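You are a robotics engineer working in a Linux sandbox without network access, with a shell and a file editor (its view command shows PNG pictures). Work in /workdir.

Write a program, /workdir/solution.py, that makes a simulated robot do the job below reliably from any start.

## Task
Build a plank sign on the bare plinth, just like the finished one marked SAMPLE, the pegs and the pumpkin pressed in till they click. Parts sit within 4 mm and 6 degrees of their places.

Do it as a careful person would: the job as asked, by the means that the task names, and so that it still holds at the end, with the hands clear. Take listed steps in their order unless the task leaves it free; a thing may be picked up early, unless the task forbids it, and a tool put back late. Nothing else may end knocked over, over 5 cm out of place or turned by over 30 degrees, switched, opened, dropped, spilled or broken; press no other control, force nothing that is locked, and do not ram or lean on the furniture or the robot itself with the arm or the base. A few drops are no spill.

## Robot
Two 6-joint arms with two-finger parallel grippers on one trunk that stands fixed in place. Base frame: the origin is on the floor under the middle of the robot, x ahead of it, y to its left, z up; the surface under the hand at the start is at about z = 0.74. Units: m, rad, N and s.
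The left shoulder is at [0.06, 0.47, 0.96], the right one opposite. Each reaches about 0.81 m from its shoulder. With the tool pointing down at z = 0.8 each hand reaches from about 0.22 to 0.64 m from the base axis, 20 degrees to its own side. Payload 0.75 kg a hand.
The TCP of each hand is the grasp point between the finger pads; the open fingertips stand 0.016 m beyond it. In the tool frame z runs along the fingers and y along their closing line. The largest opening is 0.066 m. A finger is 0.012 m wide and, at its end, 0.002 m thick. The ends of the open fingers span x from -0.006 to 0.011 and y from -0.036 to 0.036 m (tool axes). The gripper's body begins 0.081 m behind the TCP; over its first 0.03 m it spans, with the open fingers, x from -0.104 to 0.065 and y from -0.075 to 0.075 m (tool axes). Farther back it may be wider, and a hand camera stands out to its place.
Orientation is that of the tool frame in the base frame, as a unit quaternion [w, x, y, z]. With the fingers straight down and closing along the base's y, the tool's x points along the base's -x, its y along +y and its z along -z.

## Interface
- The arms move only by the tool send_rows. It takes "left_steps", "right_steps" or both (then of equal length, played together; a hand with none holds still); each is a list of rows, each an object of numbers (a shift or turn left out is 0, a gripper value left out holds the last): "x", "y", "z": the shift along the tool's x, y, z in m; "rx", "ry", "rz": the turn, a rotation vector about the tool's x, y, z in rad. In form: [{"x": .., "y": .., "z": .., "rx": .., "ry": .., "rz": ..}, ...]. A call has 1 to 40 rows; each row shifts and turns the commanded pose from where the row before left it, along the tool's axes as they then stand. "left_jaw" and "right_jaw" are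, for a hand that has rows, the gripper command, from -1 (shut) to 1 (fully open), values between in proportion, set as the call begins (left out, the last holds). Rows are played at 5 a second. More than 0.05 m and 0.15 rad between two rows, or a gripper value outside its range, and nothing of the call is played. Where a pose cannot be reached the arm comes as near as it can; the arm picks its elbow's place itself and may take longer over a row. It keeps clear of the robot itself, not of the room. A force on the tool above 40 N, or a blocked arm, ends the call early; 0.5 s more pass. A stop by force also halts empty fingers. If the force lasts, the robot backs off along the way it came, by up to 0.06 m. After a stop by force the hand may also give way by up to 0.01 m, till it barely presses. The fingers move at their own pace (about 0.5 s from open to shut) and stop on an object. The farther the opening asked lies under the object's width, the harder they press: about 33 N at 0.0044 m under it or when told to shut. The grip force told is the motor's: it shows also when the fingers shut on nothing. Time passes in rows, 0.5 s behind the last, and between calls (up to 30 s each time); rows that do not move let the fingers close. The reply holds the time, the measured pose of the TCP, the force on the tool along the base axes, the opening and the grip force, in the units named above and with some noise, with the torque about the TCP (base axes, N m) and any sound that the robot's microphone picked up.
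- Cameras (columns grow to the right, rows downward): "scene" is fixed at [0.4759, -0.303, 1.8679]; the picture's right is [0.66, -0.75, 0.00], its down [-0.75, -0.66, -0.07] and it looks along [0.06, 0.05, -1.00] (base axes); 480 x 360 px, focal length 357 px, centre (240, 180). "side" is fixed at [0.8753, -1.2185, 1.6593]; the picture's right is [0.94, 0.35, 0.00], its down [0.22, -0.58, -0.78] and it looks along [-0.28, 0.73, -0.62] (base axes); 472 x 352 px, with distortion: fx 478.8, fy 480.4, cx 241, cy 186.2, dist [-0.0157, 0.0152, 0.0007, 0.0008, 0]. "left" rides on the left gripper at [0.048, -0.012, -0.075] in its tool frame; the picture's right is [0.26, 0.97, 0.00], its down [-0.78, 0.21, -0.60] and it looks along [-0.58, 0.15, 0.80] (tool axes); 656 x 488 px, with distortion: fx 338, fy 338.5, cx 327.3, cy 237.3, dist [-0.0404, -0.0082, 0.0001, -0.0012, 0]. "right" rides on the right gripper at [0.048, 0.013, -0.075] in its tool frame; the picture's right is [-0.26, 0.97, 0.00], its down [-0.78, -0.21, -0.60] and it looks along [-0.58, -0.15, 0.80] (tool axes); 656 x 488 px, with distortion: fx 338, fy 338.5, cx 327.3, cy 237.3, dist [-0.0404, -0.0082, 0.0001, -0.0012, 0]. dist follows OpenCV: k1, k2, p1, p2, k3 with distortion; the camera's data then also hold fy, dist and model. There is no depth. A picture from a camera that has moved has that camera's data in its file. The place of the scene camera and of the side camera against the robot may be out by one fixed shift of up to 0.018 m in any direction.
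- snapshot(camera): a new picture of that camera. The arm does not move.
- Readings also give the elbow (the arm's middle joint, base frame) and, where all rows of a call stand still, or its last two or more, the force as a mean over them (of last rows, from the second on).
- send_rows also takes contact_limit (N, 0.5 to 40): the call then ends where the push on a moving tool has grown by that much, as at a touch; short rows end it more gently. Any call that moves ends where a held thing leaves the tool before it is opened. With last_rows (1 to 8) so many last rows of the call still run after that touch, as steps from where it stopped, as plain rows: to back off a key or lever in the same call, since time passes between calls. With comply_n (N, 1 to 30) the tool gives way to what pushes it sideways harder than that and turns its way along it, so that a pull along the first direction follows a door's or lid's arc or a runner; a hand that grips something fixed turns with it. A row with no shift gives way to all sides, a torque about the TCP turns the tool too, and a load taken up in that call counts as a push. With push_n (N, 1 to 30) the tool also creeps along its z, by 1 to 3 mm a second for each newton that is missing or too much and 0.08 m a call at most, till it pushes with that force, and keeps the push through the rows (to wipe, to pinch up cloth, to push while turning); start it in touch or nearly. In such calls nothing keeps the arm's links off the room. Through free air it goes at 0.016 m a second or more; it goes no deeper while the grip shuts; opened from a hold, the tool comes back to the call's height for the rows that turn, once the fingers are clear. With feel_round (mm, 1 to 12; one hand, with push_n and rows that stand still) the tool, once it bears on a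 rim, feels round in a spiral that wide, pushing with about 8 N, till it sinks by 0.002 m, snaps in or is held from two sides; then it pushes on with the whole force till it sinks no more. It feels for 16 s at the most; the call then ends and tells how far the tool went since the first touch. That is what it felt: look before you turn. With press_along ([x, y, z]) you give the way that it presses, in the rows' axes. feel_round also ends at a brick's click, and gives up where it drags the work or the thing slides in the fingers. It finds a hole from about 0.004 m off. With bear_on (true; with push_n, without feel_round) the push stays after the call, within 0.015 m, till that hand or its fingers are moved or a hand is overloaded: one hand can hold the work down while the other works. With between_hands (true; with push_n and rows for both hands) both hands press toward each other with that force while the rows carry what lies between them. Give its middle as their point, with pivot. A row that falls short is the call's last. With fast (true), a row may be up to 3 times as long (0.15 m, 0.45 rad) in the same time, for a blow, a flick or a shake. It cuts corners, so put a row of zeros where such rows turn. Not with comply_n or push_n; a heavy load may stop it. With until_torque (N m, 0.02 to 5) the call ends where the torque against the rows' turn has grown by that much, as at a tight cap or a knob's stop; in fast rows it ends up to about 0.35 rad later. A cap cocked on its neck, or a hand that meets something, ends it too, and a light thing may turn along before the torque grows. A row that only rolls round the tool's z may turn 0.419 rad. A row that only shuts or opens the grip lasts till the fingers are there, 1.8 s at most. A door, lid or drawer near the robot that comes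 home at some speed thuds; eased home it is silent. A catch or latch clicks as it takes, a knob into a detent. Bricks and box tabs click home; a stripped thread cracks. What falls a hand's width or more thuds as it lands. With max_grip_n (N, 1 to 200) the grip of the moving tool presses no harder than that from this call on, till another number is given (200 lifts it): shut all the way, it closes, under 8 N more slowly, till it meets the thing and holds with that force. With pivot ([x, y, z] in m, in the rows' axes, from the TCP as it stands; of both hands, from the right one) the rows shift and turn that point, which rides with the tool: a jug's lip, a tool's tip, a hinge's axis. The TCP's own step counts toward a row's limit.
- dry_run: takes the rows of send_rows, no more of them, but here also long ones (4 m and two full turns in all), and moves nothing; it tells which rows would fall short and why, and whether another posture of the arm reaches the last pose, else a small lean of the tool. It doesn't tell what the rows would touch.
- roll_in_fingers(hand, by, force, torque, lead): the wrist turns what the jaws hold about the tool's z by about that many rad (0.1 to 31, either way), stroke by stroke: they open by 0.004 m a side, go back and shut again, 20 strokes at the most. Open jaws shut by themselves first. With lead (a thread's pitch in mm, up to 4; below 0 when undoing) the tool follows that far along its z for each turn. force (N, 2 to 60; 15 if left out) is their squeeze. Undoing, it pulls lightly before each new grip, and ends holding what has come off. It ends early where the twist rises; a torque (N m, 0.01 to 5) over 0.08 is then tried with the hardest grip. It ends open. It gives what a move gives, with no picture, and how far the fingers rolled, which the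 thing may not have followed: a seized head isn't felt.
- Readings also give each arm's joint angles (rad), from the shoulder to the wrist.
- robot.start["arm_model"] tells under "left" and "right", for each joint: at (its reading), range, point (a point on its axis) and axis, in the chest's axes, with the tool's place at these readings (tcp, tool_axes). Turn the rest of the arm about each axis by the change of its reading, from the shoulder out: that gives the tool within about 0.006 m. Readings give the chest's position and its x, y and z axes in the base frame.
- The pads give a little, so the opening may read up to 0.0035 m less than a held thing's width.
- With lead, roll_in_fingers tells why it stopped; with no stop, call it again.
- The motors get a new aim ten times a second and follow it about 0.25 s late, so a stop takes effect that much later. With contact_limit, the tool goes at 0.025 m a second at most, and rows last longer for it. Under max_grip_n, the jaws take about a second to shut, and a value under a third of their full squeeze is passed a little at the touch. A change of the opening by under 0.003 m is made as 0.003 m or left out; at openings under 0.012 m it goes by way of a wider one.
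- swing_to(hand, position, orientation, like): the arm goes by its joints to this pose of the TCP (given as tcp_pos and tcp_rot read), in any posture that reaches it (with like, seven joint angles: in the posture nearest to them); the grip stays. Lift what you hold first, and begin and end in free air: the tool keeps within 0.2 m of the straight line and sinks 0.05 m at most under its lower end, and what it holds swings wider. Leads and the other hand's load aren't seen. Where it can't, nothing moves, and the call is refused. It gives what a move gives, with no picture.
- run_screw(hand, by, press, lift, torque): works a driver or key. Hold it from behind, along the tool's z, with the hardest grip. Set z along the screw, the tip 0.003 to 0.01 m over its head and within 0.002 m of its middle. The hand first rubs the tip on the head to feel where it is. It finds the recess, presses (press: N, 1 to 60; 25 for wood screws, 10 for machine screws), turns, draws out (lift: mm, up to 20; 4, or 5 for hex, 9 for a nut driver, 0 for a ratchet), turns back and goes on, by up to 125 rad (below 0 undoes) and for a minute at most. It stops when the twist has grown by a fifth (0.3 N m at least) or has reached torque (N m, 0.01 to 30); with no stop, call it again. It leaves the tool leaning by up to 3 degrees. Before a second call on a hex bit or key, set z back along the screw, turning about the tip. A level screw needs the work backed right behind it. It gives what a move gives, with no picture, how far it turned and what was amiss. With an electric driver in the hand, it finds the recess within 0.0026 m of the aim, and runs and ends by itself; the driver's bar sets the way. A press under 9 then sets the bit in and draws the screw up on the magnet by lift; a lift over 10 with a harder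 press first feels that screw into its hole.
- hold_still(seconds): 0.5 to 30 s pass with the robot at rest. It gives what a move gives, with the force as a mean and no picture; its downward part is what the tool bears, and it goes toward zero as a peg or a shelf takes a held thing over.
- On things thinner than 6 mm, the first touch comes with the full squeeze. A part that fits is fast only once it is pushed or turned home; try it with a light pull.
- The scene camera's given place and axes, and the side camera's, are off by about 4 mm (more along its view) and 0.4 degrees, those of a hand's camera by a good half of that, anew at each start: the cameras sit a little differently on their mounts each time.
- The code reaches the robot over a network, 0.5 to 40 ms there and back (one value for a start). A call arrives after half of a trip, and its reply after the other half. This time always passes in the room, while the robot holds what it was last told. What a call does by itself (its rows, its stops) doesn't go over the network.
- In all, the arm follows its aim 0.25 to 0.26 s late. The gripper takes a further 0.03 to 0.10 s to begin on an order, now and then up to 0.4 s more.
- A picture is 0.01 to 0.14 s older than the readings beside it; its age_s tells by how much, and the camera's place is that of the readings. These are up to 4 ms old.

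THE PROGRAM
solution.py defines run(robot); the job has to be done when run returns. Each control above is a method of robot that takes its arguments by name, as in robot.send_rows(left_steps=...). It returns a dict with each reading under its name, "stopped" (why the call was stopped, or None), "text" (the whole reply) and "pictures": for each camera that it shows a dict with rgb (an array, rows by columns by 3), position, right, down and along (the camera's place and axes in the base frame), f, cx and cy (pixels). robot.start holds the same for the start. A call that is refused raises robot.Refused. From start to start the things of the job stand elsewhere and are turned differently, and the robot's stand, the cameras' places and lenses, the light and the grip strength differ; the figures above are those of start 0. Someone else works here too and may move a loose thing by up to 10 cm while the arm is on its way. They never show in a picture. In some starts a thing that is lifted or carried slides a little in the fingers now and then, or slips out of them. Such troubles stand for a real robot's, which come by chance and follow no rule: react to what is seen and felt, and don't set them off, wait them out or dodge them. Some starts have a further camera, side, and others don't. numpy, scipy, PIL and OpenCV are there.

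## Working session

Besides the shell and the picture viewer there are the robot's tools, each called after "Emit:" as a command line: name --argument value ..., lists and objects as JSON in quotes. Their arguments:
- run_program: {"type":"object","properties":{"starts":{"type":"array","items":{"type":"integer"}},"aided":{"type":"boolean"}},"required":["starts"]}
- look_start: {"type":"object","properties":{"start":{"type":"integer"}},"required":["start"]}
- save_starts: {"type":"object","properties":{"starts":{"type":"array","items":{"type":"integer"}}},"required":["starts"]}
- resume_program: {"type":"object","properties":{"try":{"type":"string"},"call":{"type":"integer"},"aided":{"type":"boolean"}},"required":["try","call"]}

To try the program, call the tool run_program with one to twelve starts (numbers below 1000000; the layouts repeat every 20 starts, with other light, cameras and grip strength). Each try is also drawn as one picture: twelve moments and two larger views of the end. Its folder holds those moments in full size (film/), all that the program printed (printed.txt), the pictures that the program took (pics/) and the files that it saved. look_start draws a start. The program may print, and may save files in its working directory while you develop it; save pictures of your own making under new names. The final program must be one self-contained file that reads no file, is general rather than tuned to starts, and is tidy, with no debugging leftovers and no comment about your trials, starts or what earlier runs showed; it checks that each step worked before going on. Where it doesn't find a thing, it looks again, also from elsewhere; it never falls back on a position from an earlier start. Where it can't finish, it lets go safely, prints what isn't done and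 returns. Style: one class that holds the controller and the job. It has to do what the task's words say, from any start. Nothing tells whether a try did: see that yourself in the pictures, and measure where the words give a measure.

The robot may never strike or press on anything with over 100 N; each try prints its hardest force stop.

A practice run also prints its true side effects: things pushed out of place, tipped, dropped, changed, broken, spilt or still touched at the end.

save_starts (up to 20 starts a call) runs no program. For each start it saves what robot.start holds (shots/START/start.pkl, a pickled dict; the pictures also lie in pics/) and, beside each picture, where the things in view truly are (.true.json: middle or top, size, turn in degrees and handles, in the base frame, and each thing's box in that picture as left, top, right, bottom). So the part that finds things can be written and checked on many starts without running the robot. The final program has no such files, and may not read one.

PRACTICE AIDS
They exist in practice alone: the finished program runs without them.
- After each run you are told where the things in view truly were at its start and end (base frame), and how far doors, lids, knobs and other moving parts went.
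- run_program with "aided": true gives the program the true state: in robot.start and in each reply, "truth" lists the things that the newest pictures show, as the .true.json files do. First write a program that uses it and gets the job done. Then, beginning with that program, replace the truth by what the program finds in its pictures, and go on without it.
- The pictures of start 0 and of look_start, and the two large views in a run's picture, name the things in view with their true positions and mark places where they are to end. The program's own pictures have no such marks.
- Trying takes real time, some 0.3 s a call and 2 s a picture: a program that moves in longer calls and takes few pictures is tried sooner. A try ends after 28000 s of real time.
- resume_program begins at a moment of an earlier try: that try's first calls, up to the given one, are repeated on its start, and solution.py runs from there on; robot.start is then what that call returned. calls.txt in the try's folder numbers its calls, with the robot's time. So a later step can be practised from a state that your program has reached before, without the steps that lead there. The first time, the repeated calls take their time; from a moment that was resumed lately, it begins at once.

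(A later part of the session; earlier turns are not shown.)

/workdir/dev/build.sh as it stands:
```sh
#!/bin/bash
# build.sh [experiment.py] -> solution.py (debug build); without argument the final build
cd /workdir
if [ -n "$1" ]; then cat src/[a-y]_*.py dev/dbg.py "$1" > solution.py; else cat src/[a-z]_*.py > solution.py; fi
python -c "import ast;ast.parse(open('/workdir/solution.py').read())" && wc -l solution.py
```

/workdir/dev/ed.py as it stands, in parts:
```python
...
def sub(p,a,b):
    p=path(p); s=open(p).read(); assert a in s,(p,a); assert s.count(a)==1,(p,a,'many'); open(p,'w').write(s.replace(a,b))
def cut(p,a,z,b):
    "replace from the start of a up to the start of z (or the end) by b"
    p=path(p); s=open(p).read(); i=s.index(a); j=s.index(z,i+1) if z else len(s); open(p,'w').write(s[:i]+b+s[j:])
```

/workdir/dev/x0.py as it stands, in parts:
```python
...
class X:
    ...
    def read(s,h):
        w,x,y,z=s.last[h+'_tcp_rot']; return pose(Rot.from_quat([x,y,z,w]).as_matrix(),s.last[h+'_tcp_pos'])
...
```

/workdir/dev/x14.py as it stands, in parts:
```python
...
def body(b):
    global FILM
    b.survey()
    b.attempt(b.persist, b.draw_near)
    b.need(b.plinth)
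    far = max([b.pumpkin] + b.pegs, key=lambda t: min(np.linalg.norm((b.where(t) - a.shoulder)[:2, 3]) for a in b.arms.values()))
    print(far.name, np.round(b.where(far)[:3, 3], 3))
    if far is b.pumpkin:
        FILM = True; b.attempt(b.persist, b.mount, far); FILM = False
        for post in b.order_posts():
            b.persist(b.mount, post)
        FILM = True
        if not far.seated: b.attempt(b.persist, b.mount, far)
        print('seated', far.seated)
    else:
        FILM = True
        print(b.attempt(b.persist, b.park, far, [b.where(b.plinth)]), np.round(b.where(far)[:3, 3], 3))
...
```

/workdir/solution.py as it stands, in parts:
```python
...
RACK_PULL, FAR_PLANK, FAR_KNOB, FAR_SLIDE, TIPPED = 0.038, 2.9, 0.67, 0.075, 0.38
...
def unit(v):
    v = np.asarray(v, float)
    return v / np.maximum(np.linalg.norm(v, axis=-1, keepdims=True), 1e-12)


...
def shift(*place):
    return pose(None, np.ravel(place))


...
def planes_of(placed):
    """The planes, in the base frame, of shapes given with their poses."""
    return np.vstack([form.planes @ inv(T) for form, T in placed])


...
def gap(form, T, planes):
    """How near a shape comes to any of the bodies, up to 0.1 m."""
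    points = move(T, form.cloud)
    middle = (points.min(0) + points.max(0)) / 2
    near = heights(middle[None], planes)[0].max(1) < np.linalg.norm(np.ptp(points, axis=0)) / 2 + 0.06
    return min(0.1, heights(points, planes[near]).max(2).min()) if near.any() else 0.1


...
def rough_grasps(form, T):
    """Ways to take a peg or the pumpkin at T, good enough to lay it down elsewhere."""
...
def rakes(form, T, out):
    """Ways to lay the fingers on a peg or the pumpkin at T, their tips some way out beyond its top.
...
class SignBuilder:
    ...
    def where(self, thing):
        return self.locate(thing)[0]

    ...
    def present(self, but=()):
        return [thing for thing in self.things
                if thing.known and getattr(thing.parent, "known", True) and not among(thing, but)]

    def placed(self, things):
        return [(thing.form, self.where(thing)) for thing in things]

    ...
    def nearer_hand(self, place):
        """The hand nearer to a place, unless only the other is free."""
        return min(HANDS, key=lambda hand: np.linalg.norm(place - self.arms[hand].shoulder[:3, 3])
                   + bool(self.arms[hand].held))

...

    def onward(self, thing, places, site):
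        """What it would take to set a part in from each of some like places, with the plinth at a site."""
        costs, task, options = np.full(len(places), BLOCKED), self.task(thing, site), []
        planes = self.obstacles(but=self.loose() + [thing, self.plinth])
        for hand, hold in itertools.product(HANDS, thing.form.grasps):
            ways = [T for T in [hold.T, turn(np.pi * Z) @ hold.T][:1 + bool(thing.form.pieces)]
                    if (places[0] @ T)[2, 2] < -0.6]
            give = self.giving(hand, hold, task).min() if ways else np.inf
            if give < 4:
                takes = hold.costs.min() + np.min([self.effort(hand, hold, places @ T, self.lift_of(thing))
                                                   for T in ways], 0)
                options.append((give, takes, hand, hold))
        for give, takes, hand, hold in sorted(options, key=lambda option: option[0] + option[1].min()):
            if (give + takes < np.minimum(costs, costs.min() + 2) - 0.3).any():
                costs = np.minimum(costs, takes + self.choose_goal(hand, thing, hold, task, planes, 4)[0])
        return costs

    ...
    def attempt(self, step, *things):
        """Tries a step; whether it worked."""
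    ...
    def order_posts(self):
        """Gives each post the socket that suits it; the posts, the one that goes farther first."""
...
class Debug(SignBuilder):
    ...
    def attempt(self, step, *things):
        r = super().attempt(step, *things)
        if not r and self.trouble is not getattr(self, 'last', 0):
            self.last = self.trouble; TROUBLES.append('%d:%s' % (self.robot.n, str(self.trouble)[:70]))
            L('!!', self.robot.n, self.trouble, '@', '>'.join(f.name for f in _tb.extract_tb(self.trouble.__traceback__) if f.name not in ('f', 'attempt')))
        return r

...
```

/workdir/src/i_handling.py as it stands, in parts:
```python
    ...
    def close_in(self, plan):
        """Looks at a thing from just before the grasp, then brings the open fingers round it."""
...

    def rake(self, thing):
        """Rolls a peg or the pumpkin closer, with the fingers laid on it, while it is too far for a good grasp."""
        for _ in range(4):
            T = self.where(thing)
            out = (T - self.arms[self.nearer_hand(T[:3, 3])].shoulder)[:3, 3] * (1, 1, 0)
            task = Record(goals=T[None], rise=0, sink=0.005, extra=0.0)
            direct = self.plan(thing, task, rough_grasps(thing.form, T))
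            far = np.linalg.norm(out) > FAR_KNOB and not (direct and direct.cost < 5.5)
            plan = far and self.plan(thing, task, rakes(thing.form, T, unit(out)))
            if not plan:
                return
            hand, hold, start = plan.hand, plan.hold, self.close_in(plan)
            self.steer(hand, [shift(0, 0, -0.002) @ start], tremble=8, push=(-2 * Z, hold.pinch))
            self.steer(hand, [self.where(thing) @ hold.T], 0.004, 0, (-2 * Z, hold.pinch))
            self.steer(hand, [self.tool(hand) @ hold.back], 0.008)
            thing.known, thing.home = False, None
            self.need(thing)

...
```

View /workdir/dev/a.png

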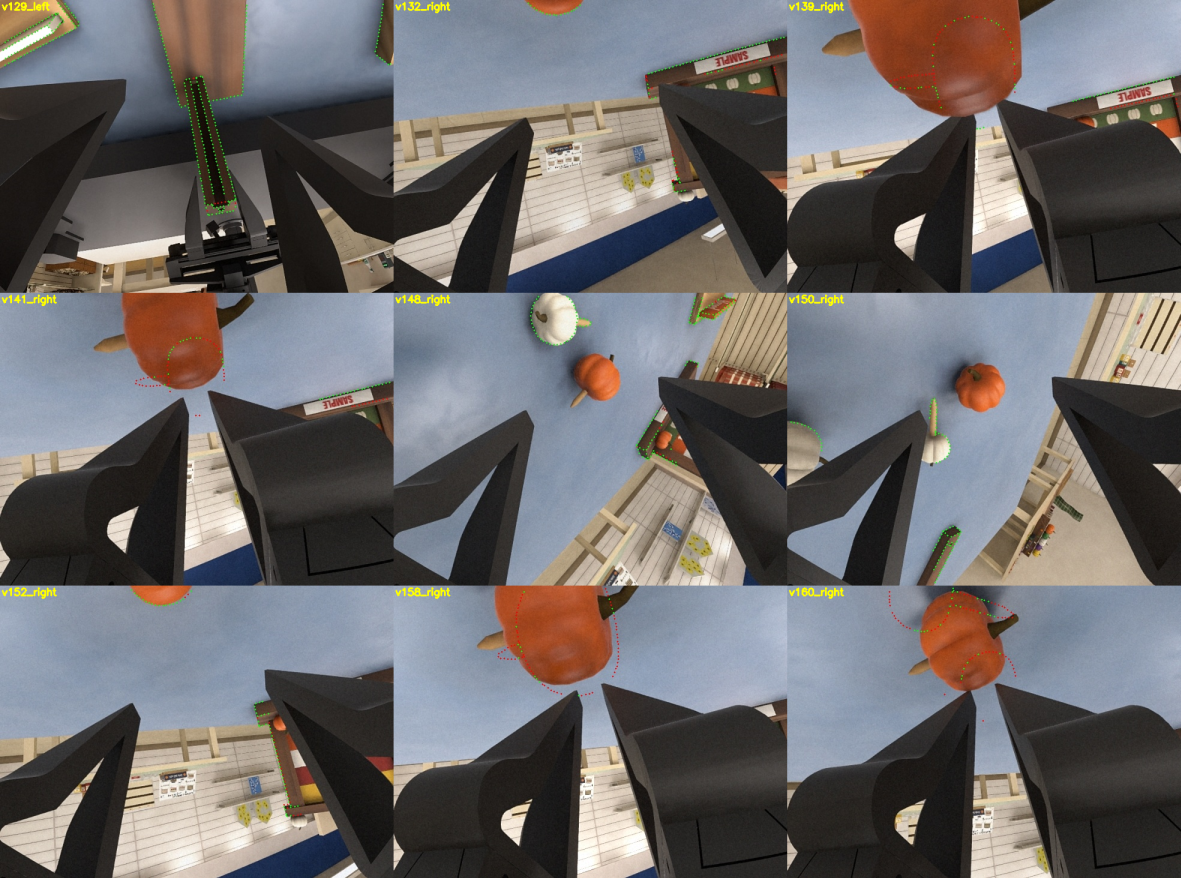

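```bash
cd /workdir/dev && cat > e_.py <<'E'
from ed import *
cut('i', '    def rake(', '            hand, hold, start = plan.hand, plan.hold, self.close_in(plan)', '''    def plan_rake(self, thing):
        """A stroke that rolls a peg or the pumpkin closer, if it is too far for a fair grasp and has room; or None."""
        T, others = self.where(thing), planes_of(self.placed(self.present(but=[thing])))
        out = (T - self.arms[self.nearer_hand(T[:3, 3])].shoulder)[:3, 3] * (1, 1, 0)
        if np.linalg.norm(out) < FAR_KNOB or gap(thing.form, shift(-0.045 * unit(out)) @ T, others) < 0.005:
            return None
        task = Record(goals=T[None], rise=0, sink=0.005, extra=0.0)
        direct = self.plan(thing, task, rough_grasps(thing.form, T))
        return None if direct and direct.cost < 6 else self.plan(thing, task, rakes(thing.form, T, unit(out)))

    def rake(self, thing):
        """Rolls a far peg or pumpkin closer with the fingers laid on it, and finds it again."""
        for _ in range(4):
            plan = self.plan_rake(thing)
            if plan is None:
                return
''')
s=open('src/i_handling.py').read()
i=s.index('    def plan_rake'); j=s.index('    def rake(')
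m=s[i:j]; open('src/i_handling.py','w').write(s[:i]+s[j:])
sub('h','    def onward(', m+'    def onward(')
sub('dev/x14.py', '''    else:
        FILM = True
''','''    else:
        for thing in [b.pumpkin] + b.order_posts():
            b.attempt(b.persist, b.mount, thing)
        FILM = True
''')
sub('dev/x14.py', '''        FILM = True; b.attempt(b.persist, b.mount, far); FILM = False
''','')
E
python3 e_.py; cd ..; bash dev/build.sh dev/x14.py; grep -n "def rake(" -A16 solution.py
```

```text
2710 solution.py
2061:    def rake(self, thing):
2062-        """Rolls a far peg or pumpkin closer with the fingers laid on it, and finds it again."""
2063-        for _ in range(4):
2064-            plan = self.plan_rake(thing)
2065-            if plan is None:
2066-                return
2067-            hand, hold, start = plan.hand, plan.hold, self.close_in(plan)
2068-            self.steer(hand, [shift(0, 0, -0.002) @ start], tremble=8, push=(-2 * Z, hold.pinch))
2069-            self.steer(hand, [self.where(thing) @ hold.T], 0.004, 0, (-2 * Z, hold.pinch))
2070-            self.steer(hand, [self.tool(hand) @ hold.back], 0.008)
2071-            thing.known, thing.home = False, None
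2072-            self.need(thing)
2073-
2074-    def park(self, thing, way, limit=None):
2075-        """Moves a part off the plinth's way, or to where it can go on from at less than a cost."""
2076-        if thing.form.pieces:
2077-            self.rake(thing)
```

Emit:
run_program --starts '[287,296,276,236,288]' --aided true

```text
start 287: the program ran to its end; ended at 527 s after 197 calls; force stops 0; side effects: none; picture: runs/075_start287/film.png
truly, at the start (base frame, m): bare sign plinth middle [0.465, 0.094, 0.753], turned 0.0 degrees; grooved post middle [0.397, -0.252, 0.856], turned -158.0 degrees; grooved post middle [0.431, -0.336, 0.856], turned -68.0 degrees; green plank middle [0.456, 0.31, 0.764], turned -77.0 degrees; orange plank middle [0.558, 0.333, 0.764], turned -77.0 degrees; white plank middle [0.355, 0.288, 0.764], turned -77.0 degrees; red plank middle [0.507, 0.322, 0.764], turned -77.0 degrees; yellow plank middle [0.406, 0.299, 0.764], turned -77.0 degrees; sign cap rail middle [0.3, -0.066, 0.748], turned 140.0 degrees; cream pumpkin peg middle [0.59, -0.124, 0.754], turned 167.0 degrees; cream pumpkin peg middle [0.487, -0.09, 0.754], turned 167.0 degrees; orange wooden pumpkin middle [0.68, -0.07, 0.762], turned -65.0 degrees; plank rack middle [0.456, 0.31, 0.746], turned -77.0 degrees; post and peg rack middle [0.368, -0.313, 0.758], turned -68.0 degrees
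truly, at the end (base frame, m): bare sign plinth middle [0.364, 0.041, 0.753], turned 1.0 degrees; grooved post middle [0.464, 0.065, 0.846], turned -179.0 degrees; grooved post middle [0.264, 0.061, 0.846], turned 1.0 degrees; green plank middle [0.456, 0.31, 0.764], turned -77.0 degrees; orange plank middle [0.558, 0.333, 0.764], turned -77.0 degrees; white plank middle [0.355, 0.288, 0.764], turned -77.0 degrees; red plank middle [0.507, 0.322, 0.764], turned -77.0 degrees; yellow plank middle [0.406, 0.299, 0.764], turned -77.0 degrees; sign cap rail middle [0.579, 0.537, 0.748], turned 180.0 degrees; cream pumpkin peg middle [0.59, -0.124, 0.754], turned 167.0 degrees; cream pumpkin peg middle [0.487, -0.09, 0.754], turned 167.0 degrees; orange wooden pumpkin middle [0.449, 0.017, 0.777], turned -20.0 degrees; plank rack middle [0.456, 0.31, 0.746], turned -77.0 degrees; post and peg rack middle [0.368, -0.313, 0.758], turned -68.0 degrees; finished sample sign middle [0.814, 0.288, 0.867], turned -48.0 degrees
pumpkin [ 0.633 -0.116  0.762]
seated True
['168:the pumpkin has shifted']
calls 197 sim 527 real 851 cpu 79

start 296: the program ran to its end; ended at 665 s after 233 calls; force stops 0; side effects: none; picture: runs/075_start296/film.png
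truly, at the start (base frame, m): bare sign plinth middle [0.369, 0.279, 0.753], turned 84.0 degrees; grooved post middle [0.528, -0.224, 0.856], turned 173.0 degrees; grooved post middle [0.517, -0.314, 0.856], turned -98.0 degrees; green plank middle [0.625, 0.364, 0.764], turned -100.0 degrees; orange plank middle [0.727, 0.345, 0.764], turned -100.0 degrees; white plank middle [0.522, 0.383, 0.764], turned -100.0 degrees; red plank middle [0.676, 0.354, 0.764], turned -100.0 degrees; yellow plank middle [0.573, 0.373, 0.764], turned -100.0 degrees; sign cap rail middle [0.526, 0.045, 0.748], turned 172.0 degrees; cream pumpkin peg middle [0.249, -0.212, 0.754], turned -140.0 degrees; cream pumpkin peg middle [0.704, -0.137, 0.754], turned 6.0 degrees; orange wooden pumpkin middle [0.595, -0.058, 0.762], turned -174.0 degrees; post and peg rack middle [0.472, -0.263, 0.758], turned -97.0 degrees; plank rack middle [0.625, 0.364, 0.746], turned -100.0 degrees
truly, at the end (base frame, m): bare sign plinth middle [0.315, 0.074, 0.753], turned 91.0 degrees; grooved post middle [0.291, 0.173, 0.846], turned -89.0 degrees; grooved post middle [0.294, -0.027, 0.846], turned 91.0 degrees; green plank middle [0.625, 0.364, 0.764], turned -100.0 degrees; orange plank middle [0.727, 0.345, 0.764], turned -100.0 degrees; white plank middle [0.522, 0.383, 0.764], turned -100.0 degrees; red plank middle [0.676, 0.354, 0.764], turned -100.0 degrees; yellow plank middle [0.573, 0.373, 0.764], turned -100.0 degrees; sign cap rail middle [0.526, 0.045, 0.748], turned 172.0 degrees; cream pumpkin peg middle [0.249, -0.212, 0.754], turned -140.0 degrees; cream pumpkin peg middle [0.509, -0.471, 0.754], turned 165.0 degrees; orange wooden pumpkin middle [0.339, 0.159, 0.777], turned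 -73.0 degrees; post and peg rack middle [0.472, -0.263, 0.758], turned -97.0 degrees
peg [ 0.707 -0.118  0.756]
True [ 0.51  -0.48   0.755]
['51:the plinth is not where it should be', '91:the pumpkin has shifted']
calls 233 sim 665 real 1070 cpu 95

start 276: the program ran to its end; ended at 565 s after 202 calls; force stops 0; side effects: none; picture: runs/075_start276/film.png
truly, at the start (base frame, m): bare sign plinth middle [0.369, 0.279, 0.753], turned 84.0 degrees; grooved post middle [0.527, -0.227, 0.856], turned 172.0 degrees; grooved post middle [0.515, -0.316, 0.856], turned -98.0 degrees; green plank middle [0.625, 0.364, 0.764], turned -100.0 degrees; orange plank middle [0.727, 0.345, 0.764], turned -100.0 degrees; white plank middle [0.522, 0.383, 0.764], turned -100.0 degrees; red plank middle [0.676, 0.354, 0.764], turned -100.0 degrees; yellow plank middle [0.573, 0.373, 0.764], turned -100.0 degrees; sign cap rail middle [0.526, 0.045, 0.748], turned 172.0 degrees; cream pumpkin peg middle [0.249, -0.212, 0.754], turned -140.0 degrees; cream pumpkin peg middle [0.704, -0.137, 0.754], turned 6.0 degrees; orange wooden pumpkin middle [0.595, -0.058, 0.762], turned -174.0 degrees; plank rack middle [0.625, 0.364, 0.746], turned -100.0 degrees; post and peg rack middle [0.472, -0.265, 0.758], turned -98.0 degrees
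truly, at the end (base frame, m): bare sign plinth middle [0.312, 0.073, 0.753], turned 91.0 degrees; grooved post middle [0.287, 0.173, 0.846], turned -89.0 degrees; grooved post middle [0.292, -0.027, 0.846], turned 91.0 degrees; green plank middle [0.625, 0.364, 0.764], turned -100.0 degrees; orange plank middle [0.727, 0.345, 0.764], turned -100.0 degrees; white plank middle [0.522, 0.383, 0.764], turned -100.0 degrees; red plank middle [0.676, 0.354, 0.764], turned -100.0 degrees; yellow plank middle [0.573, 0.373, 0.764], turned -100.0 degrees; sign cap rail middle [0.526, 0.045, 0.748], turned 172.0 degrees; cream pumpkin peg middle [0.249, -0.212, 0.754], turned -140.0 degrees; cream pumpkin peg middle [0.608, -0.452, 0.754], turned 122.0 degrees; orange wooden pumpkin middle [0.335, 0.159, 0.777], turned -58.0 degrees; post and peg rack middle [0.472, -0.265, 0.758], turned -98.0 degrees
peg [ 0.707 -0.116  0.756]
True [ 0.6   -0.45   0.755]
['84:the pumpkin has shifted']
calls 202 sim 564 real 935 cpu 84

start 236: the program ran to its end; ended at 613 s after 220 calls; force stops 0; side effects: none; picture: runs/075_start236/film.png
truly, at the start (base frame, m): bare sign plinth middle [0.369, 0.279, 0.753], turned 84.0 degrees; grooved post middle [0.527, -0.227, 0.856], turned 172.0 degrees; grooved post middle [0.515, -0.316, 0.856], turned -98.0 degrees; green plank middle [0.625, 0.364, 0.764], turned -100.0 degrees; orange plank middle [0.727, 0.345, 0.764], turned -100.0 degrees; white plank middle [0.522, 0.383, 0.764], turned -100.0 degrees; red plank middle [0.676, 0.354, 0.764], turned -100.0 degrees; yellow plank middle [0.573, 0.373, 0.764], turned -100.0 degrees; sign cap rail middle [0.526, 0.045, 0.748], turned 172.0 degrees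; cream pumpkin peg middle [0.249, -0.212, 0.754], turned -140.0 degrees; cream pumpkin peg middle [0.704, -0.137, 0.754], turned 6.0 degrees; orange wooden pumpkin middle [0.595, -0.058, 0.762], turned -174.0 degrees; plank rack middle [0.625, 0.364, 0.746], turned -100.0 degrees; post and peg rack middle [0.472, -0.265, 0.758], turned -98.0 degrees
truly, at the end (base frame, m): bare sign plinth middle [0.314, 0.055, 0.753], turned 91.0 degrees; grooved post middle [0.29, 0.155, 0.846], turned -89.0 degrees; grooved post middle [0.294, -0.045, 0.846], turned 91.0 degrees; green plank middle [0.625, 0.364, 0.764], turned -100.0 degrees; orange plank middle [0.727, 0.345, 0.764], turned -100.0 degrees; white plank middle [0.522, 0.383, 0.764], turned -100.0 degrees; red plank middle [0.676, 0.354, 0.764], turned -100.0 degrees; yellow plank middle [0.573, 0.373, 0.764], turned -100.0 degrees; sign cap rail middle [0.526, 0.045, 0.748], turned 172.0 degrees; cream pumpkin peg middle [0.249, -0.212, 0.754], turned -140.0 degrees; cream pumpkin peg middle [0.529, -0.468, 0.754], turned 145.0 degrees; orange wooden pumpkin middle [0.339, 0.141, 0.777], turned -89.0 degrees; post and peg rack middle [0.472, -0.265, 0.758], turned -98.0 degrees
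peg [ 0.708 -0.118  0.756]
True [ 0.54  -0.48   0.755]
[]
calls 220 sim 613 real 1013 cpu 88

start 288: the program ran to its end; ended at 632 s after 228 calls; force stops 0; side effects: none; picture: runs/075_start288/film.png
truly, at the start (base frame, m): bare sign plinth middle [0.581, -0.012, 0.753], turned -67.0 degrees; grooved post middle [0.535, -0.305, 0.856], turned 180.0 degrees; grooved post middle [0.535, -0.395, 0.856], turned -90.0 degrees; green plank middle [0.477, 0.277, 0.764], turned -96.0 degrees; orange plank middle [0.581, 0.267, 0.764], turned -96.0 degrees; white plank middle [0.374, 0.287, 0.764], turned -96.0 degrees; red plank middle [0.529, 0.272, 0.764], turned -96.0 degrees; yellow plank middle [0.425, 0.282, 0.764], turned -96.0 degrees; sign cap rail middle [0.31, -0.058, 0.748], turned 72.0 degrees; cream pumpkin peg middle [0.717, -0.224, 0.754], turned 39.0 degrees; cream pumpkin peg middle [0.514, -0.508, 0.754], turned -39.0 degrees; orange wooden pumpkin middle [0.321, -0.212, 0.762], turned 179.0 degrees; plank rack middle [0.477, 0.277, 0.746], turned -96.0 degrees; post and peg rack middle [0.485, -0.35, 0.758], turned -90.0 degrees
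truly, at the end (base frame, m): bare sign plinth middle [0.351, 0.012, 0.753], turned 1.0 degrees; grooved post middle [0.251, 0.032, 0.846], turned 1.0 degrees; grooved post middle [0.451, 0.036, 0.846], turned -179.0 degrees; green plank middle [0.477, 0.277, 0.764], turned -96.0 degrees; orange plank middle [0.581, 0.267, 0.764], turned -96.0 degrees; white plank middle [0.374, 0.287, 0.764], turned -96.0 degrees; red plank middle [0.529, 0.272, 0.764], turned -96.0 degrees; yellow plank middle [0.425, 0.282, 0.764], turned -96.0 degrees; sign cap rail middle [0.429, 0.475, 0.748], turned -1.0 degrees; cream pumpkin peg middle [0.299, -0.316, 0.754], turned 159.0 degrees; cream pumpkin peg middle [0.514, -0.508, 0.754], turned -39.0 degrees; orange wooden pumpkin middle [0.437, -0.012, 0.777], turned -130.0 degrees; post and peg rack middle [0.485, -0.35, 0.758], turned -90.0 degrees
peg [ 0.721 -0.229  0.756]
True [ 0.3   -0.3    0.755]
[]
calls 228 sim 632 real 995 cpu 88
```

```bash
cd /workdir; for s in 287 296 276 236 288; do echo == $s; awk '/> rake/{p=1} /> mount post/{p=0} p' runs/075_start$s/log.txt | grep -v "^  see\|settle\|guide\|at_home\|> search\|> fit_part\|recover" | sed "s/TRUE before //" | cut -c1-170 | head -34; done
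```

```text
== 287
> rake pumpkin @146 t=399
> pick @146 t=399
  hold right cost 4.2 at [0. 0. 0.] z [-0.7   0.32 -0.64] y [-0.06  0.87  0.49] skew 0
  close_in pumpkin cost 4.2 at [ 0.633 -0.115  0.762] axis [-0.866  0.488  0.112] tip [0. 0. 0.] tilt 40 w 0.045
  [('cream ', [0.59, -0.124, 0.754], 167), ('cream ', [0.487, -0.09, 0.754], 167), ('orange', [0.643, -0.121, 0.762], 65)]
  est [ 0.633 -0.115  0.762]
  shut 155 w 41.3 grip 32.900
> release pumpkin @161 t=440
> pick @163 t=443
  hold right cost 1.3 at [0.  0.  1.3] z [-0.64  0.   -0.77] y [0. 1. 0.] skew 10
  close_in pumpkin cost 1.3 at [ 0.57  -0.3    0.761] axis [-0.497 -0.862  0.101] tip [-0.6 -1.1  0.1] tilt 45 w 0.045
! pick Trouble('the pumpkin has shifted')
!! 168 the pumpkin has shifted @ mount>mount>fetch>pick>grab>take_hold>take_hold>_close_in>close_in
> mount pumpkin @168 t=451
> pick @168 t=451
  hold right cost 1.6 at [0.  0.  1.3] z [-0.64  0.   -0.77] y [0. 1. 0.] skew 0
  close_in pumpkin cost 1.6 at [ 0.585 -0.306  0.756] axis [-0.445 -0.892  0.076] tip [-0.6 -1.1  0.1] tilt 46 w 0.045
  [('cream ', [0.59, -0.124, 0.754], 167), ('cream ', [0.487, -0.09, 0.754], 167), ('orange', [0.597, -0.308, 0.762], 153)]
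  est [ 0.586 -0.309  0.762]
  shut 176 w 42.2 grip 33.500
  watch 186 in hand [ 1.6 -0.2  0.3] mm [ 0.8 -0.5  0.1] deg scatter [0.5]
   HEARD 194 snap
> release pumpkin plinth @195 t=523
  est pumpkin True [ 0.7 -0.1 -0. ] mm [-0.   0.   0.5] deg
  true orange wooden pumpkin [ 85. -26.  37.] -21 0
== 296
> rake pumpkin @72 t=235
> pick @72 t=235
  hold right cost 6.2 at [0. 0. 0.] z [-0.74 -0.51  0.44] y [ 0.06 -0.7  -0.71] skew 0
  close_in pumpkin cost 6.2 at [ 0.605 -0.057  0.762] axis [ 0.813 -0.576  0.086] tip [0. 0. 0.] tilt 46 w 0.045
  [('cream ', [0.249, -0.212, 0.754], -140), ('cream ', [0.704, -0.137, 0.754], 6), ('orange', [0.595, -0.058, 0.762], -174)]
  est [ 0.605 -0.057  0.762]
  shut 80 w 39.8 grip 29.200
> release pumpkin @85 t=275
> pick @87 t=278
  hold right cost 2.0 at [0.  0.  1.3] z [ 0.64  0.   -0.77] y [0. 1. 0.] skew 0
  close_in pumpkin cost 2.0 at [ 0.48  -0.51   0.761] axis [-0.497 -0.862  0.101] tip [-0.6 -1.1  0.1] tilt 44 w 0.045
! pick Trouble('the pumpkin has shifted')
!! 91 the pumpkin has shifted @ mount>mount>fetch>pick>grab>take_hold>take_hold>_close_in>close_in
> mount pumpkin @91 t=291
> pick @91 t=291
  hold right cost 2.7 at [0.  0.  1.3] z [-0.64  0.   -0.77] y [0. 1. 0.] skew 11
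  close_in pumpkin cost 2.7 at [ 0.477 -0.512  0.762] axis [-0.611 -0.784 -0.107] tip [-0.8 -1.  -0.1] tilt 57 w 0.045
  [('cream ', [0.249, -0.212, 0.754], -140), ('cream ', [0.704, -0.137, 0.754], 6), ('orange', [0.471, -0.51, 0.763], -166)]
  est [ 0.477 -0.512  0.762]
  shut 98 w 41.6 grip 28.800
  watch 107 in hand [0.4 0.  0.9] mm [ 0.7 -0.2 -0.8] deg scatter [0.3]
   HEARD 114 snap
> release pumpkin plinth @115 t=363
  est pumpkin True [ 1.  -0.3 -0.1] mm [ 0.  0. -0.] deg
  true orange wooden pumpkin [ 85. -26.  37.] -163 0
> rake peg @175 t=531
  close_in peg cost 6.4 at [ 0.707 -0.118  0.756] axis [-0.264  0.958  0.113] tip [ 8.3  4.5 14. ] tilt 53 w 0.012
  [('cream ', [0.249, -0.212, 0.754], -140), ('cream ', [0.704, -0.137, 0.754], 6), ('orange', [0.339, 0.159, 0.777], -73)]
  est [ 0.707 -0.118  0.756]
  push 186 f 2.000 miss [-0.9 -2.4 -3.6] z 764.2
  push 188 f 2.000 miss [-0.3 -2.2 -5.3] z 767.0
< fit_part (True, array([ 0.695, -0.125,  0.755]), array([-0.449,  0.886,  0.113])) cpu 2.1
  close_in peg cost 3.8 at [ 0.695 -0.125  0.755] axis [-0.449  0.886  0.113] tip [13.8  7.5 11.8] tilt 50 w 0.012
  [('cream ', [0.249, -0.212, 0.754], -140), ('cream ', [0.693, -0.141, 0.754], -132), ('orange', [0.339, 0.159, 0.777], -73)]
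== 276
> rake pumpkin @62 t=201
> pick @62 t=201
  hold right cost 6.8 at [0. 0. 0.] z [-0.73 -0.5   0.46] y [ 0.05 -0.71 -0.7 ] skew 0
  close_in pumpkin cost 6.8 at [ 0.607 -0.054  0.762] axis [ 0.822 -0.565  0.074] tip [0. 0. 0.] tilt 46 w 0.045
  [('cream ', [0.249, -0.212, 0.754], -140), ('cream ', [0.704, -0.137, 0.754], 6), ('orange', [0.595, -0.058, 0.762], -174)]
  est [ 0.607 -0.054  0.762]
  shut 72 w 39.3 grip 30.600
> release pumpkin @78 t=252
> pick @80 t=256
  hold right cost 2.0 at [0.  0.  1.3] z [ 0.64  0.   -0.77] y [0. 1. 0.] skew 0
  close_in pumpkin cost 2.0 at [ 0.3   -0.33   0.761] axis [-0.     0.995  0.101] tip [0.  1.3 0.1] tilt 44 w 0.045
! pick Trouble('the pumpkin has shifted')
!! 84 the pumpkin has shifted @ mount>mount>fetch>pick>grab>take_hold>take_hold>_close_in>close_in
> mount pumpkin @84 t=268
> pick @84 t=268
  hold right cost 2.3 at [0.  0.  1.3] z [ 0.64  0.   -0.77] y [0. 1. 0.] skew 1
  close_in pumpkin cost 2.3 at [ 0.312 -0.33   0.762] axis [-0.008  0.994  0.106] tip [-0.   1.3  0.1] tilt 44 w 0.045
  [('cream ', [0.249, -0.212, 0.754], -140), ('cream ', [0.704, -0.137, 0.754], 6), ('orange', [0.308, -0.34, 0.761], -6)]
  est [ 0.312 -0.33   0.762]
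  shut 91 w 41.6 grip 31.300
  watch 98 in hand [0.1 0.1 0.4] mm [ 0.5 -0.5  0. ] deg scatter [0.4]
   HEARD 106 snap
> release pumpkin plinth @107 t=327
  est pumpkin True [-0.4  0.4  0. ] mm [ 0. -0.  0.] deg
  true orange wooden pumpkin [ 86. -24.  37.] -149 0
> rake peg @162 t=471
  close_in peg cost 6.1 at [ 0.705 -0.117  0.756] axis [-0.26   0.96   0.102] tip [ 8.3  4.5 14. ] tilt 53 w 0.012
  [('cream ', [0.249, -0.212, 0.754], -140), ('cream ', [0.641, -0.161, 0.754], 38), ('orange', [0.335, 0.159, 0.777], -58)]
  est [ 0.705 -0.117  0.756]
  push 174 f 2.000 miss [ -4.9  -3.5 -14.2] z 753.8
  push 176 f 2.000 miss [ -5.   -3.2 -13.2] z 759.3
< fit_part (True, array([ 0.639, -0.143,  0.755]), array([-0.575,  0.81 ,  0.118])) cpu 2.1
> pick @186 t=529
  hold right cost 5.1 at [0. 0. 0.] z [-0.71  0.45 -0.54] y [-0.08  0.71  0.7 ] skew 0
== 236
> rake pumpkin @59 t=187
> pick @59 t=187
  hold right cost 5.8 at [0. 0. 0.] z [-0.75 -0.51  0.42] y [ 0.09 -0.7  -0.71] skew 0
  close_in pumpkin cost 5.8 at [ 0.606 -0.055  0.763] axis [ 0.81  -0.574  0.121] tip [0. 0. 0.] tilt 46 w 0.045
  [('cream ', [0.249, -0.212, 0.754], -140), ('cream ', [0.704, -0.137, 0.754], 6), ('orange', [0.595, -0.058, 0.762], -174)]
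  est [ 0.606 -0.056  0.763]
  shut 66 w 39.5 grip 33.300
> release pumpkin @71 t=225
> pick @73 t=228
  hold right cost 1.8 at [0.  0.  1.3] z [ 0.64  0.   -0.77] y [0. 1. 0.] skew 0
  close_in pumpkin cost 1.8 at [ 0.48  -0.51   0.761] axis [-0.497 -0.862  0.101] tip [-0.6 -1.1  0.1] tilt 44 w 0.045
  [('cream ', [0.249, -0.212, 0.754], -140), ('cream ', [0.704, -0.137, 0.754], 6), ('orange', [0.462, -0.501, 0.762], 145)]
  est [ 0.472 -0.504  0.762]
  shut 82 w 41.5 grip 32.600
  watch 90 in hand [1.2 0.1 0.7] mm [-0.3 -0.8  0.4] deg scatter [0.3]
   HEARD 99 snap
> release pumpkin plinth @100 t=310
  est pumpkin True [-0.9 -0.2 -0. ] mm [-0. -0. -0.] deg
  true orange wooden pumpkin [ 86. -26.  37.] -180 0
> rake peg @160 t=477
  close_in peg cost 6.1 at [ 0.709 -0.118  0.756] axis [-0.291  0.947  0.133] tip [ 8.3  4.5 14. ] tilt 53 w 0.012
  [('cream ', [0.249, -0.212, 0.754], -140), ('cream ', [0.704, -0.137, 0.754], 6), ('orange', [0.339, 0.141, 0.777], -89)]
  est [ 0.709 -0.118  0.756]
  push 172 f 2.000 miss [-0.8 -0.3 -2.5] z 765.7
  push 174 f 2.000 miss [-1.8 -3.5 -8.9] z 763.5
< fit_part (True, array([ 0.668, -0.137,  0.756]), array([-0.535,  0.839,  0.098])) cpu 2.3
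  close_in peg cost 2.0 at [ 0.668 -0.137  0.756] axis [-0.535  0.839  0.098] tip [13.8  7.5 11.8] tilt 40 w 0.012
  [('cream ', [0.249, -0.212, 0.754], -140), ('cream ', [0.667, -0.153, 0.754], -153), ('orange', [0.339, 0.141, 0.777], -89)]
  est [ 0.668 -0.137  0.756]
  push 193 f 2.000 miss [-1.9 -1.  -5.9] z 760.8
  push 195 f 2.000 miss [-2.3 -2.2 -5.5] z 764.9
< fit_part (True, array([ 0.633, -0.168,  0.756]), array([-0.767,  0.631,  0.117])) cpu 2.1
> pick @204 t=576
  hold right cost 3.2 at [0. 0. 0.] z [-0.69  0.21 -0.69] y [-0.04  0.94  0.33] skew 0
== 288
> rake peg @180 t=519
  close_in peg cost 2.7 at [ 0.722 -0.229  0.755] axis [ 0.273 -0.951  0.145] tip [14.8  5.4 11.8] tilt 46 w 0.012
  [('cream ', [0.717, -0.224, 0.754], 39), ('cream ', [0.514, -0.508, 0.754], -39), ('orange', [0.437, -0.012, 0.777], -130)]
  est [ 0.722 -0.229  0.755]
  push 191 f 2.000 miss [-1.3 -1.7 -5.9] z 759.3
  push 193 f 2.000 miss [-2.6 -0.7 -7.8] z 763.2
< fit_part (False, array([ 0.579, -0.686,  0.784]), array([0., 0., 1.])) cpu 2.1
< fit_part (False, array([ 0.66 , -0.688,  0.784]), array([0., 0., 1.])) cpu 2.0
< fit_part (True, array([ 0.668, -0.241,  0.756]), array([ 0.03 , -0.993,  0.118])) cpu 2.1
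> pick @211 t=592
  hold right cost 3.7 at [0. 0. 0.] z [-0.81 -0.26 -0.52] y [-0.06 -0.85  0.52] skew 0
  close_in peg cost 3.7 at [ 0.668 -0.241  0.756] axis [ 0.03  -0.993  0.118] tip [0. 0. 0.] tilt 30 w 0.031
  [('cream ', [0.667, -0.235, 0.754], -25), ('cream ', [0.514, -0.508, 0.754], -39), ('orange', [0.437, -0.012, 0.777], -130)]
  est [ 0.668 -0.241  0.756]
  shut 220 w 29.0 grip 33.500
> release peg @226 t=629
```

```bash
cd /workdir && bash dev/build.sh && cp solution.py dev/final_d.py && rm -rf src_ctx15_d && cp -r src src_ctx15_d && awk 'length>120{print FILENAME": "FNR}' solution.py; python3 -m py_compile solution.py && python3 -m pyflakes solution.py 2>/dev/null; diff dev/final_c.py solution.py
```

```text
2496 solution.py
32c32
< RACK_PULL, FAR_PLANK, FAR_SLIDE, TIPPED = 0.038, 2.9, 0.075, 0.38
---
> RACK_PULL, FAR_PLANK, FAR_KNOB, FAR_SLIDE, TIPPED = 0.038, 2.9, 0.67, 0.075, 0.38
446,454c446,448
<     """Ways to take a peg or the pumpkin at T, good enough to lay it down elsewhere.
< 
<     Where it lies across the hand's way, one finger goes over and one under the pumpkin's head or the peg's shaft.
<     """
<     found, clear = [], 0.022 + 1.3 * form.radius
<     pinches = [(0, depth, 2 * form.radius) for depth in (0, -0.003)]
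<     if form is PEG:
<         pinches = [(along, depth, SHAFT) for along in (0.022, 0.026, 0.03) for depth in (0.005, 0.003)]
<     for heading, tilt in itertools.product(degrees(180, 10)[1:], np.radians([-30, -15, 0, 15, 30, 40, 43, 46, 50, 54])):
---
>     """Ways to take a peg or the pumpkin at T, good enough to lay it down elsewhere."""
>     found = []
>     for heading, tilt in itertools.product(degrees(180, 10)[1:], np.radians([-30, -15, 0, 15, 30, 40, 46, 50, 54])):
460,466c454,470
<             found[-1].back = shift(clear * axes[2])
<         across = abs(level[2]) > 0.7 and tilt > 0.5
<         for side, (along, depth, width) in itertools.product((1, -1), pinches if across else ()):
<             hold = grasp(-along * Z, side * unit(np.cross(approach, Z)), approach, 0, depth, width, 3.8 - 200 * depth)
<             hold.gape, hold.back = width + 0.009, shift(-clear * Z)
<             if not along or gap(FINGER, hold.T, form.planes[:1]) > 0.003:
<                 found.append(hold)
---
>             found[-1].back = shift((0.022 + 1.3 * form.radius) * axes[2])
>     return found
> 
> 
> def rakes(form, T, out):
>     """Ways to lay the fingers on a peg or the pumpkin at T, their tips some way out beyond its top.
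> 
>     Each leads to the tool pose at the end of a stroke that rolls the thing back.
>     """
>     found, tip = [], np.array([0.011, 0, 0.016])
>     for tilt, beyond in itertools.product(np.radians([40, 46, 50, 53, 56]), np.linspace(0, 1, 6)):
>         first = T[:3, 3] + (beyond * out + (1.1 - 0.35 * beyond) * Z) * form.radius
>         stroke = (2 * beyond + 0.4) * form.radius
>         start, end = (pointing(first + part * (0.1 * Z - out), np.arctan2(out[1], out[0]), tilt - 3 * part)
>                       @ shift(-tip) for part in (0, stroke))
>         found.append(Record(T=inv(T) @ end, pinch=tip, width=0.012, gape=0.012, back=shift(0.04 * start[2, :3]),
>                             ways=(inv(T) @ start)[None], costs=np.array([7 * (1 - beyond) ** 2])))
1878a1883,1892
>     def plan_rake(self, thing):
>         """A stroke that rolls a peg or the pumpkin closer, if it is too far for a fair grasp and has room; or None."""
>         T, others = self.where(thing), planes_of(self.placed(self.present(but=[thing])))
>         out = (T - self.arms[self.nearer_hand(T[:3, 3])].shoulder)[:3, 3] * (1, 1, 0)
>         if np.linalg.norm(out) < FAR_KNOB or gap(thing.form, shift(-0.045 * unit(out)) @ T, others) < 0.005:
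>             return None
>         task = Record(goals=T[None], rise=0, sink=0.005, extra=0.0)
>         direct = self.plan(thing, task, rough_grasps(thing.form, T))
>         return None if direct and direct.cost < 6 else self.plan(thing, task, rakes(thing.form, T, unit(out)))
> 
2046a2061,2073
>     def rake(self, thing):
>         """Rolls a far peg or pumpkin closer with the fingers laid on it, and finds it again."""
>         for _ in range(4):
>             plan = self.plan_rake(thing)
>             if plan is None:
>                 return
>             hand, hold, start = plan.hand, plan.hold, self.close_in(plan)
>             self.steer(hand, [shift(0, 0, -0.002) @ start], tremble=8, push=(-2 * Z, hold.pinch))
>             self.steer(hand, [self.where(thing) @ hold.T], 0.004, 0, (-2 * Z, hold.pinch))
>             self.steer(hand, [self.tool(hand) @ hold.back], 0.008)
>             thing.known, thing.home = False, None
>             self.need(thing)
> 
2048a2076,2077
>         if thing.form.pieces:
>             self.rake(thing)
```

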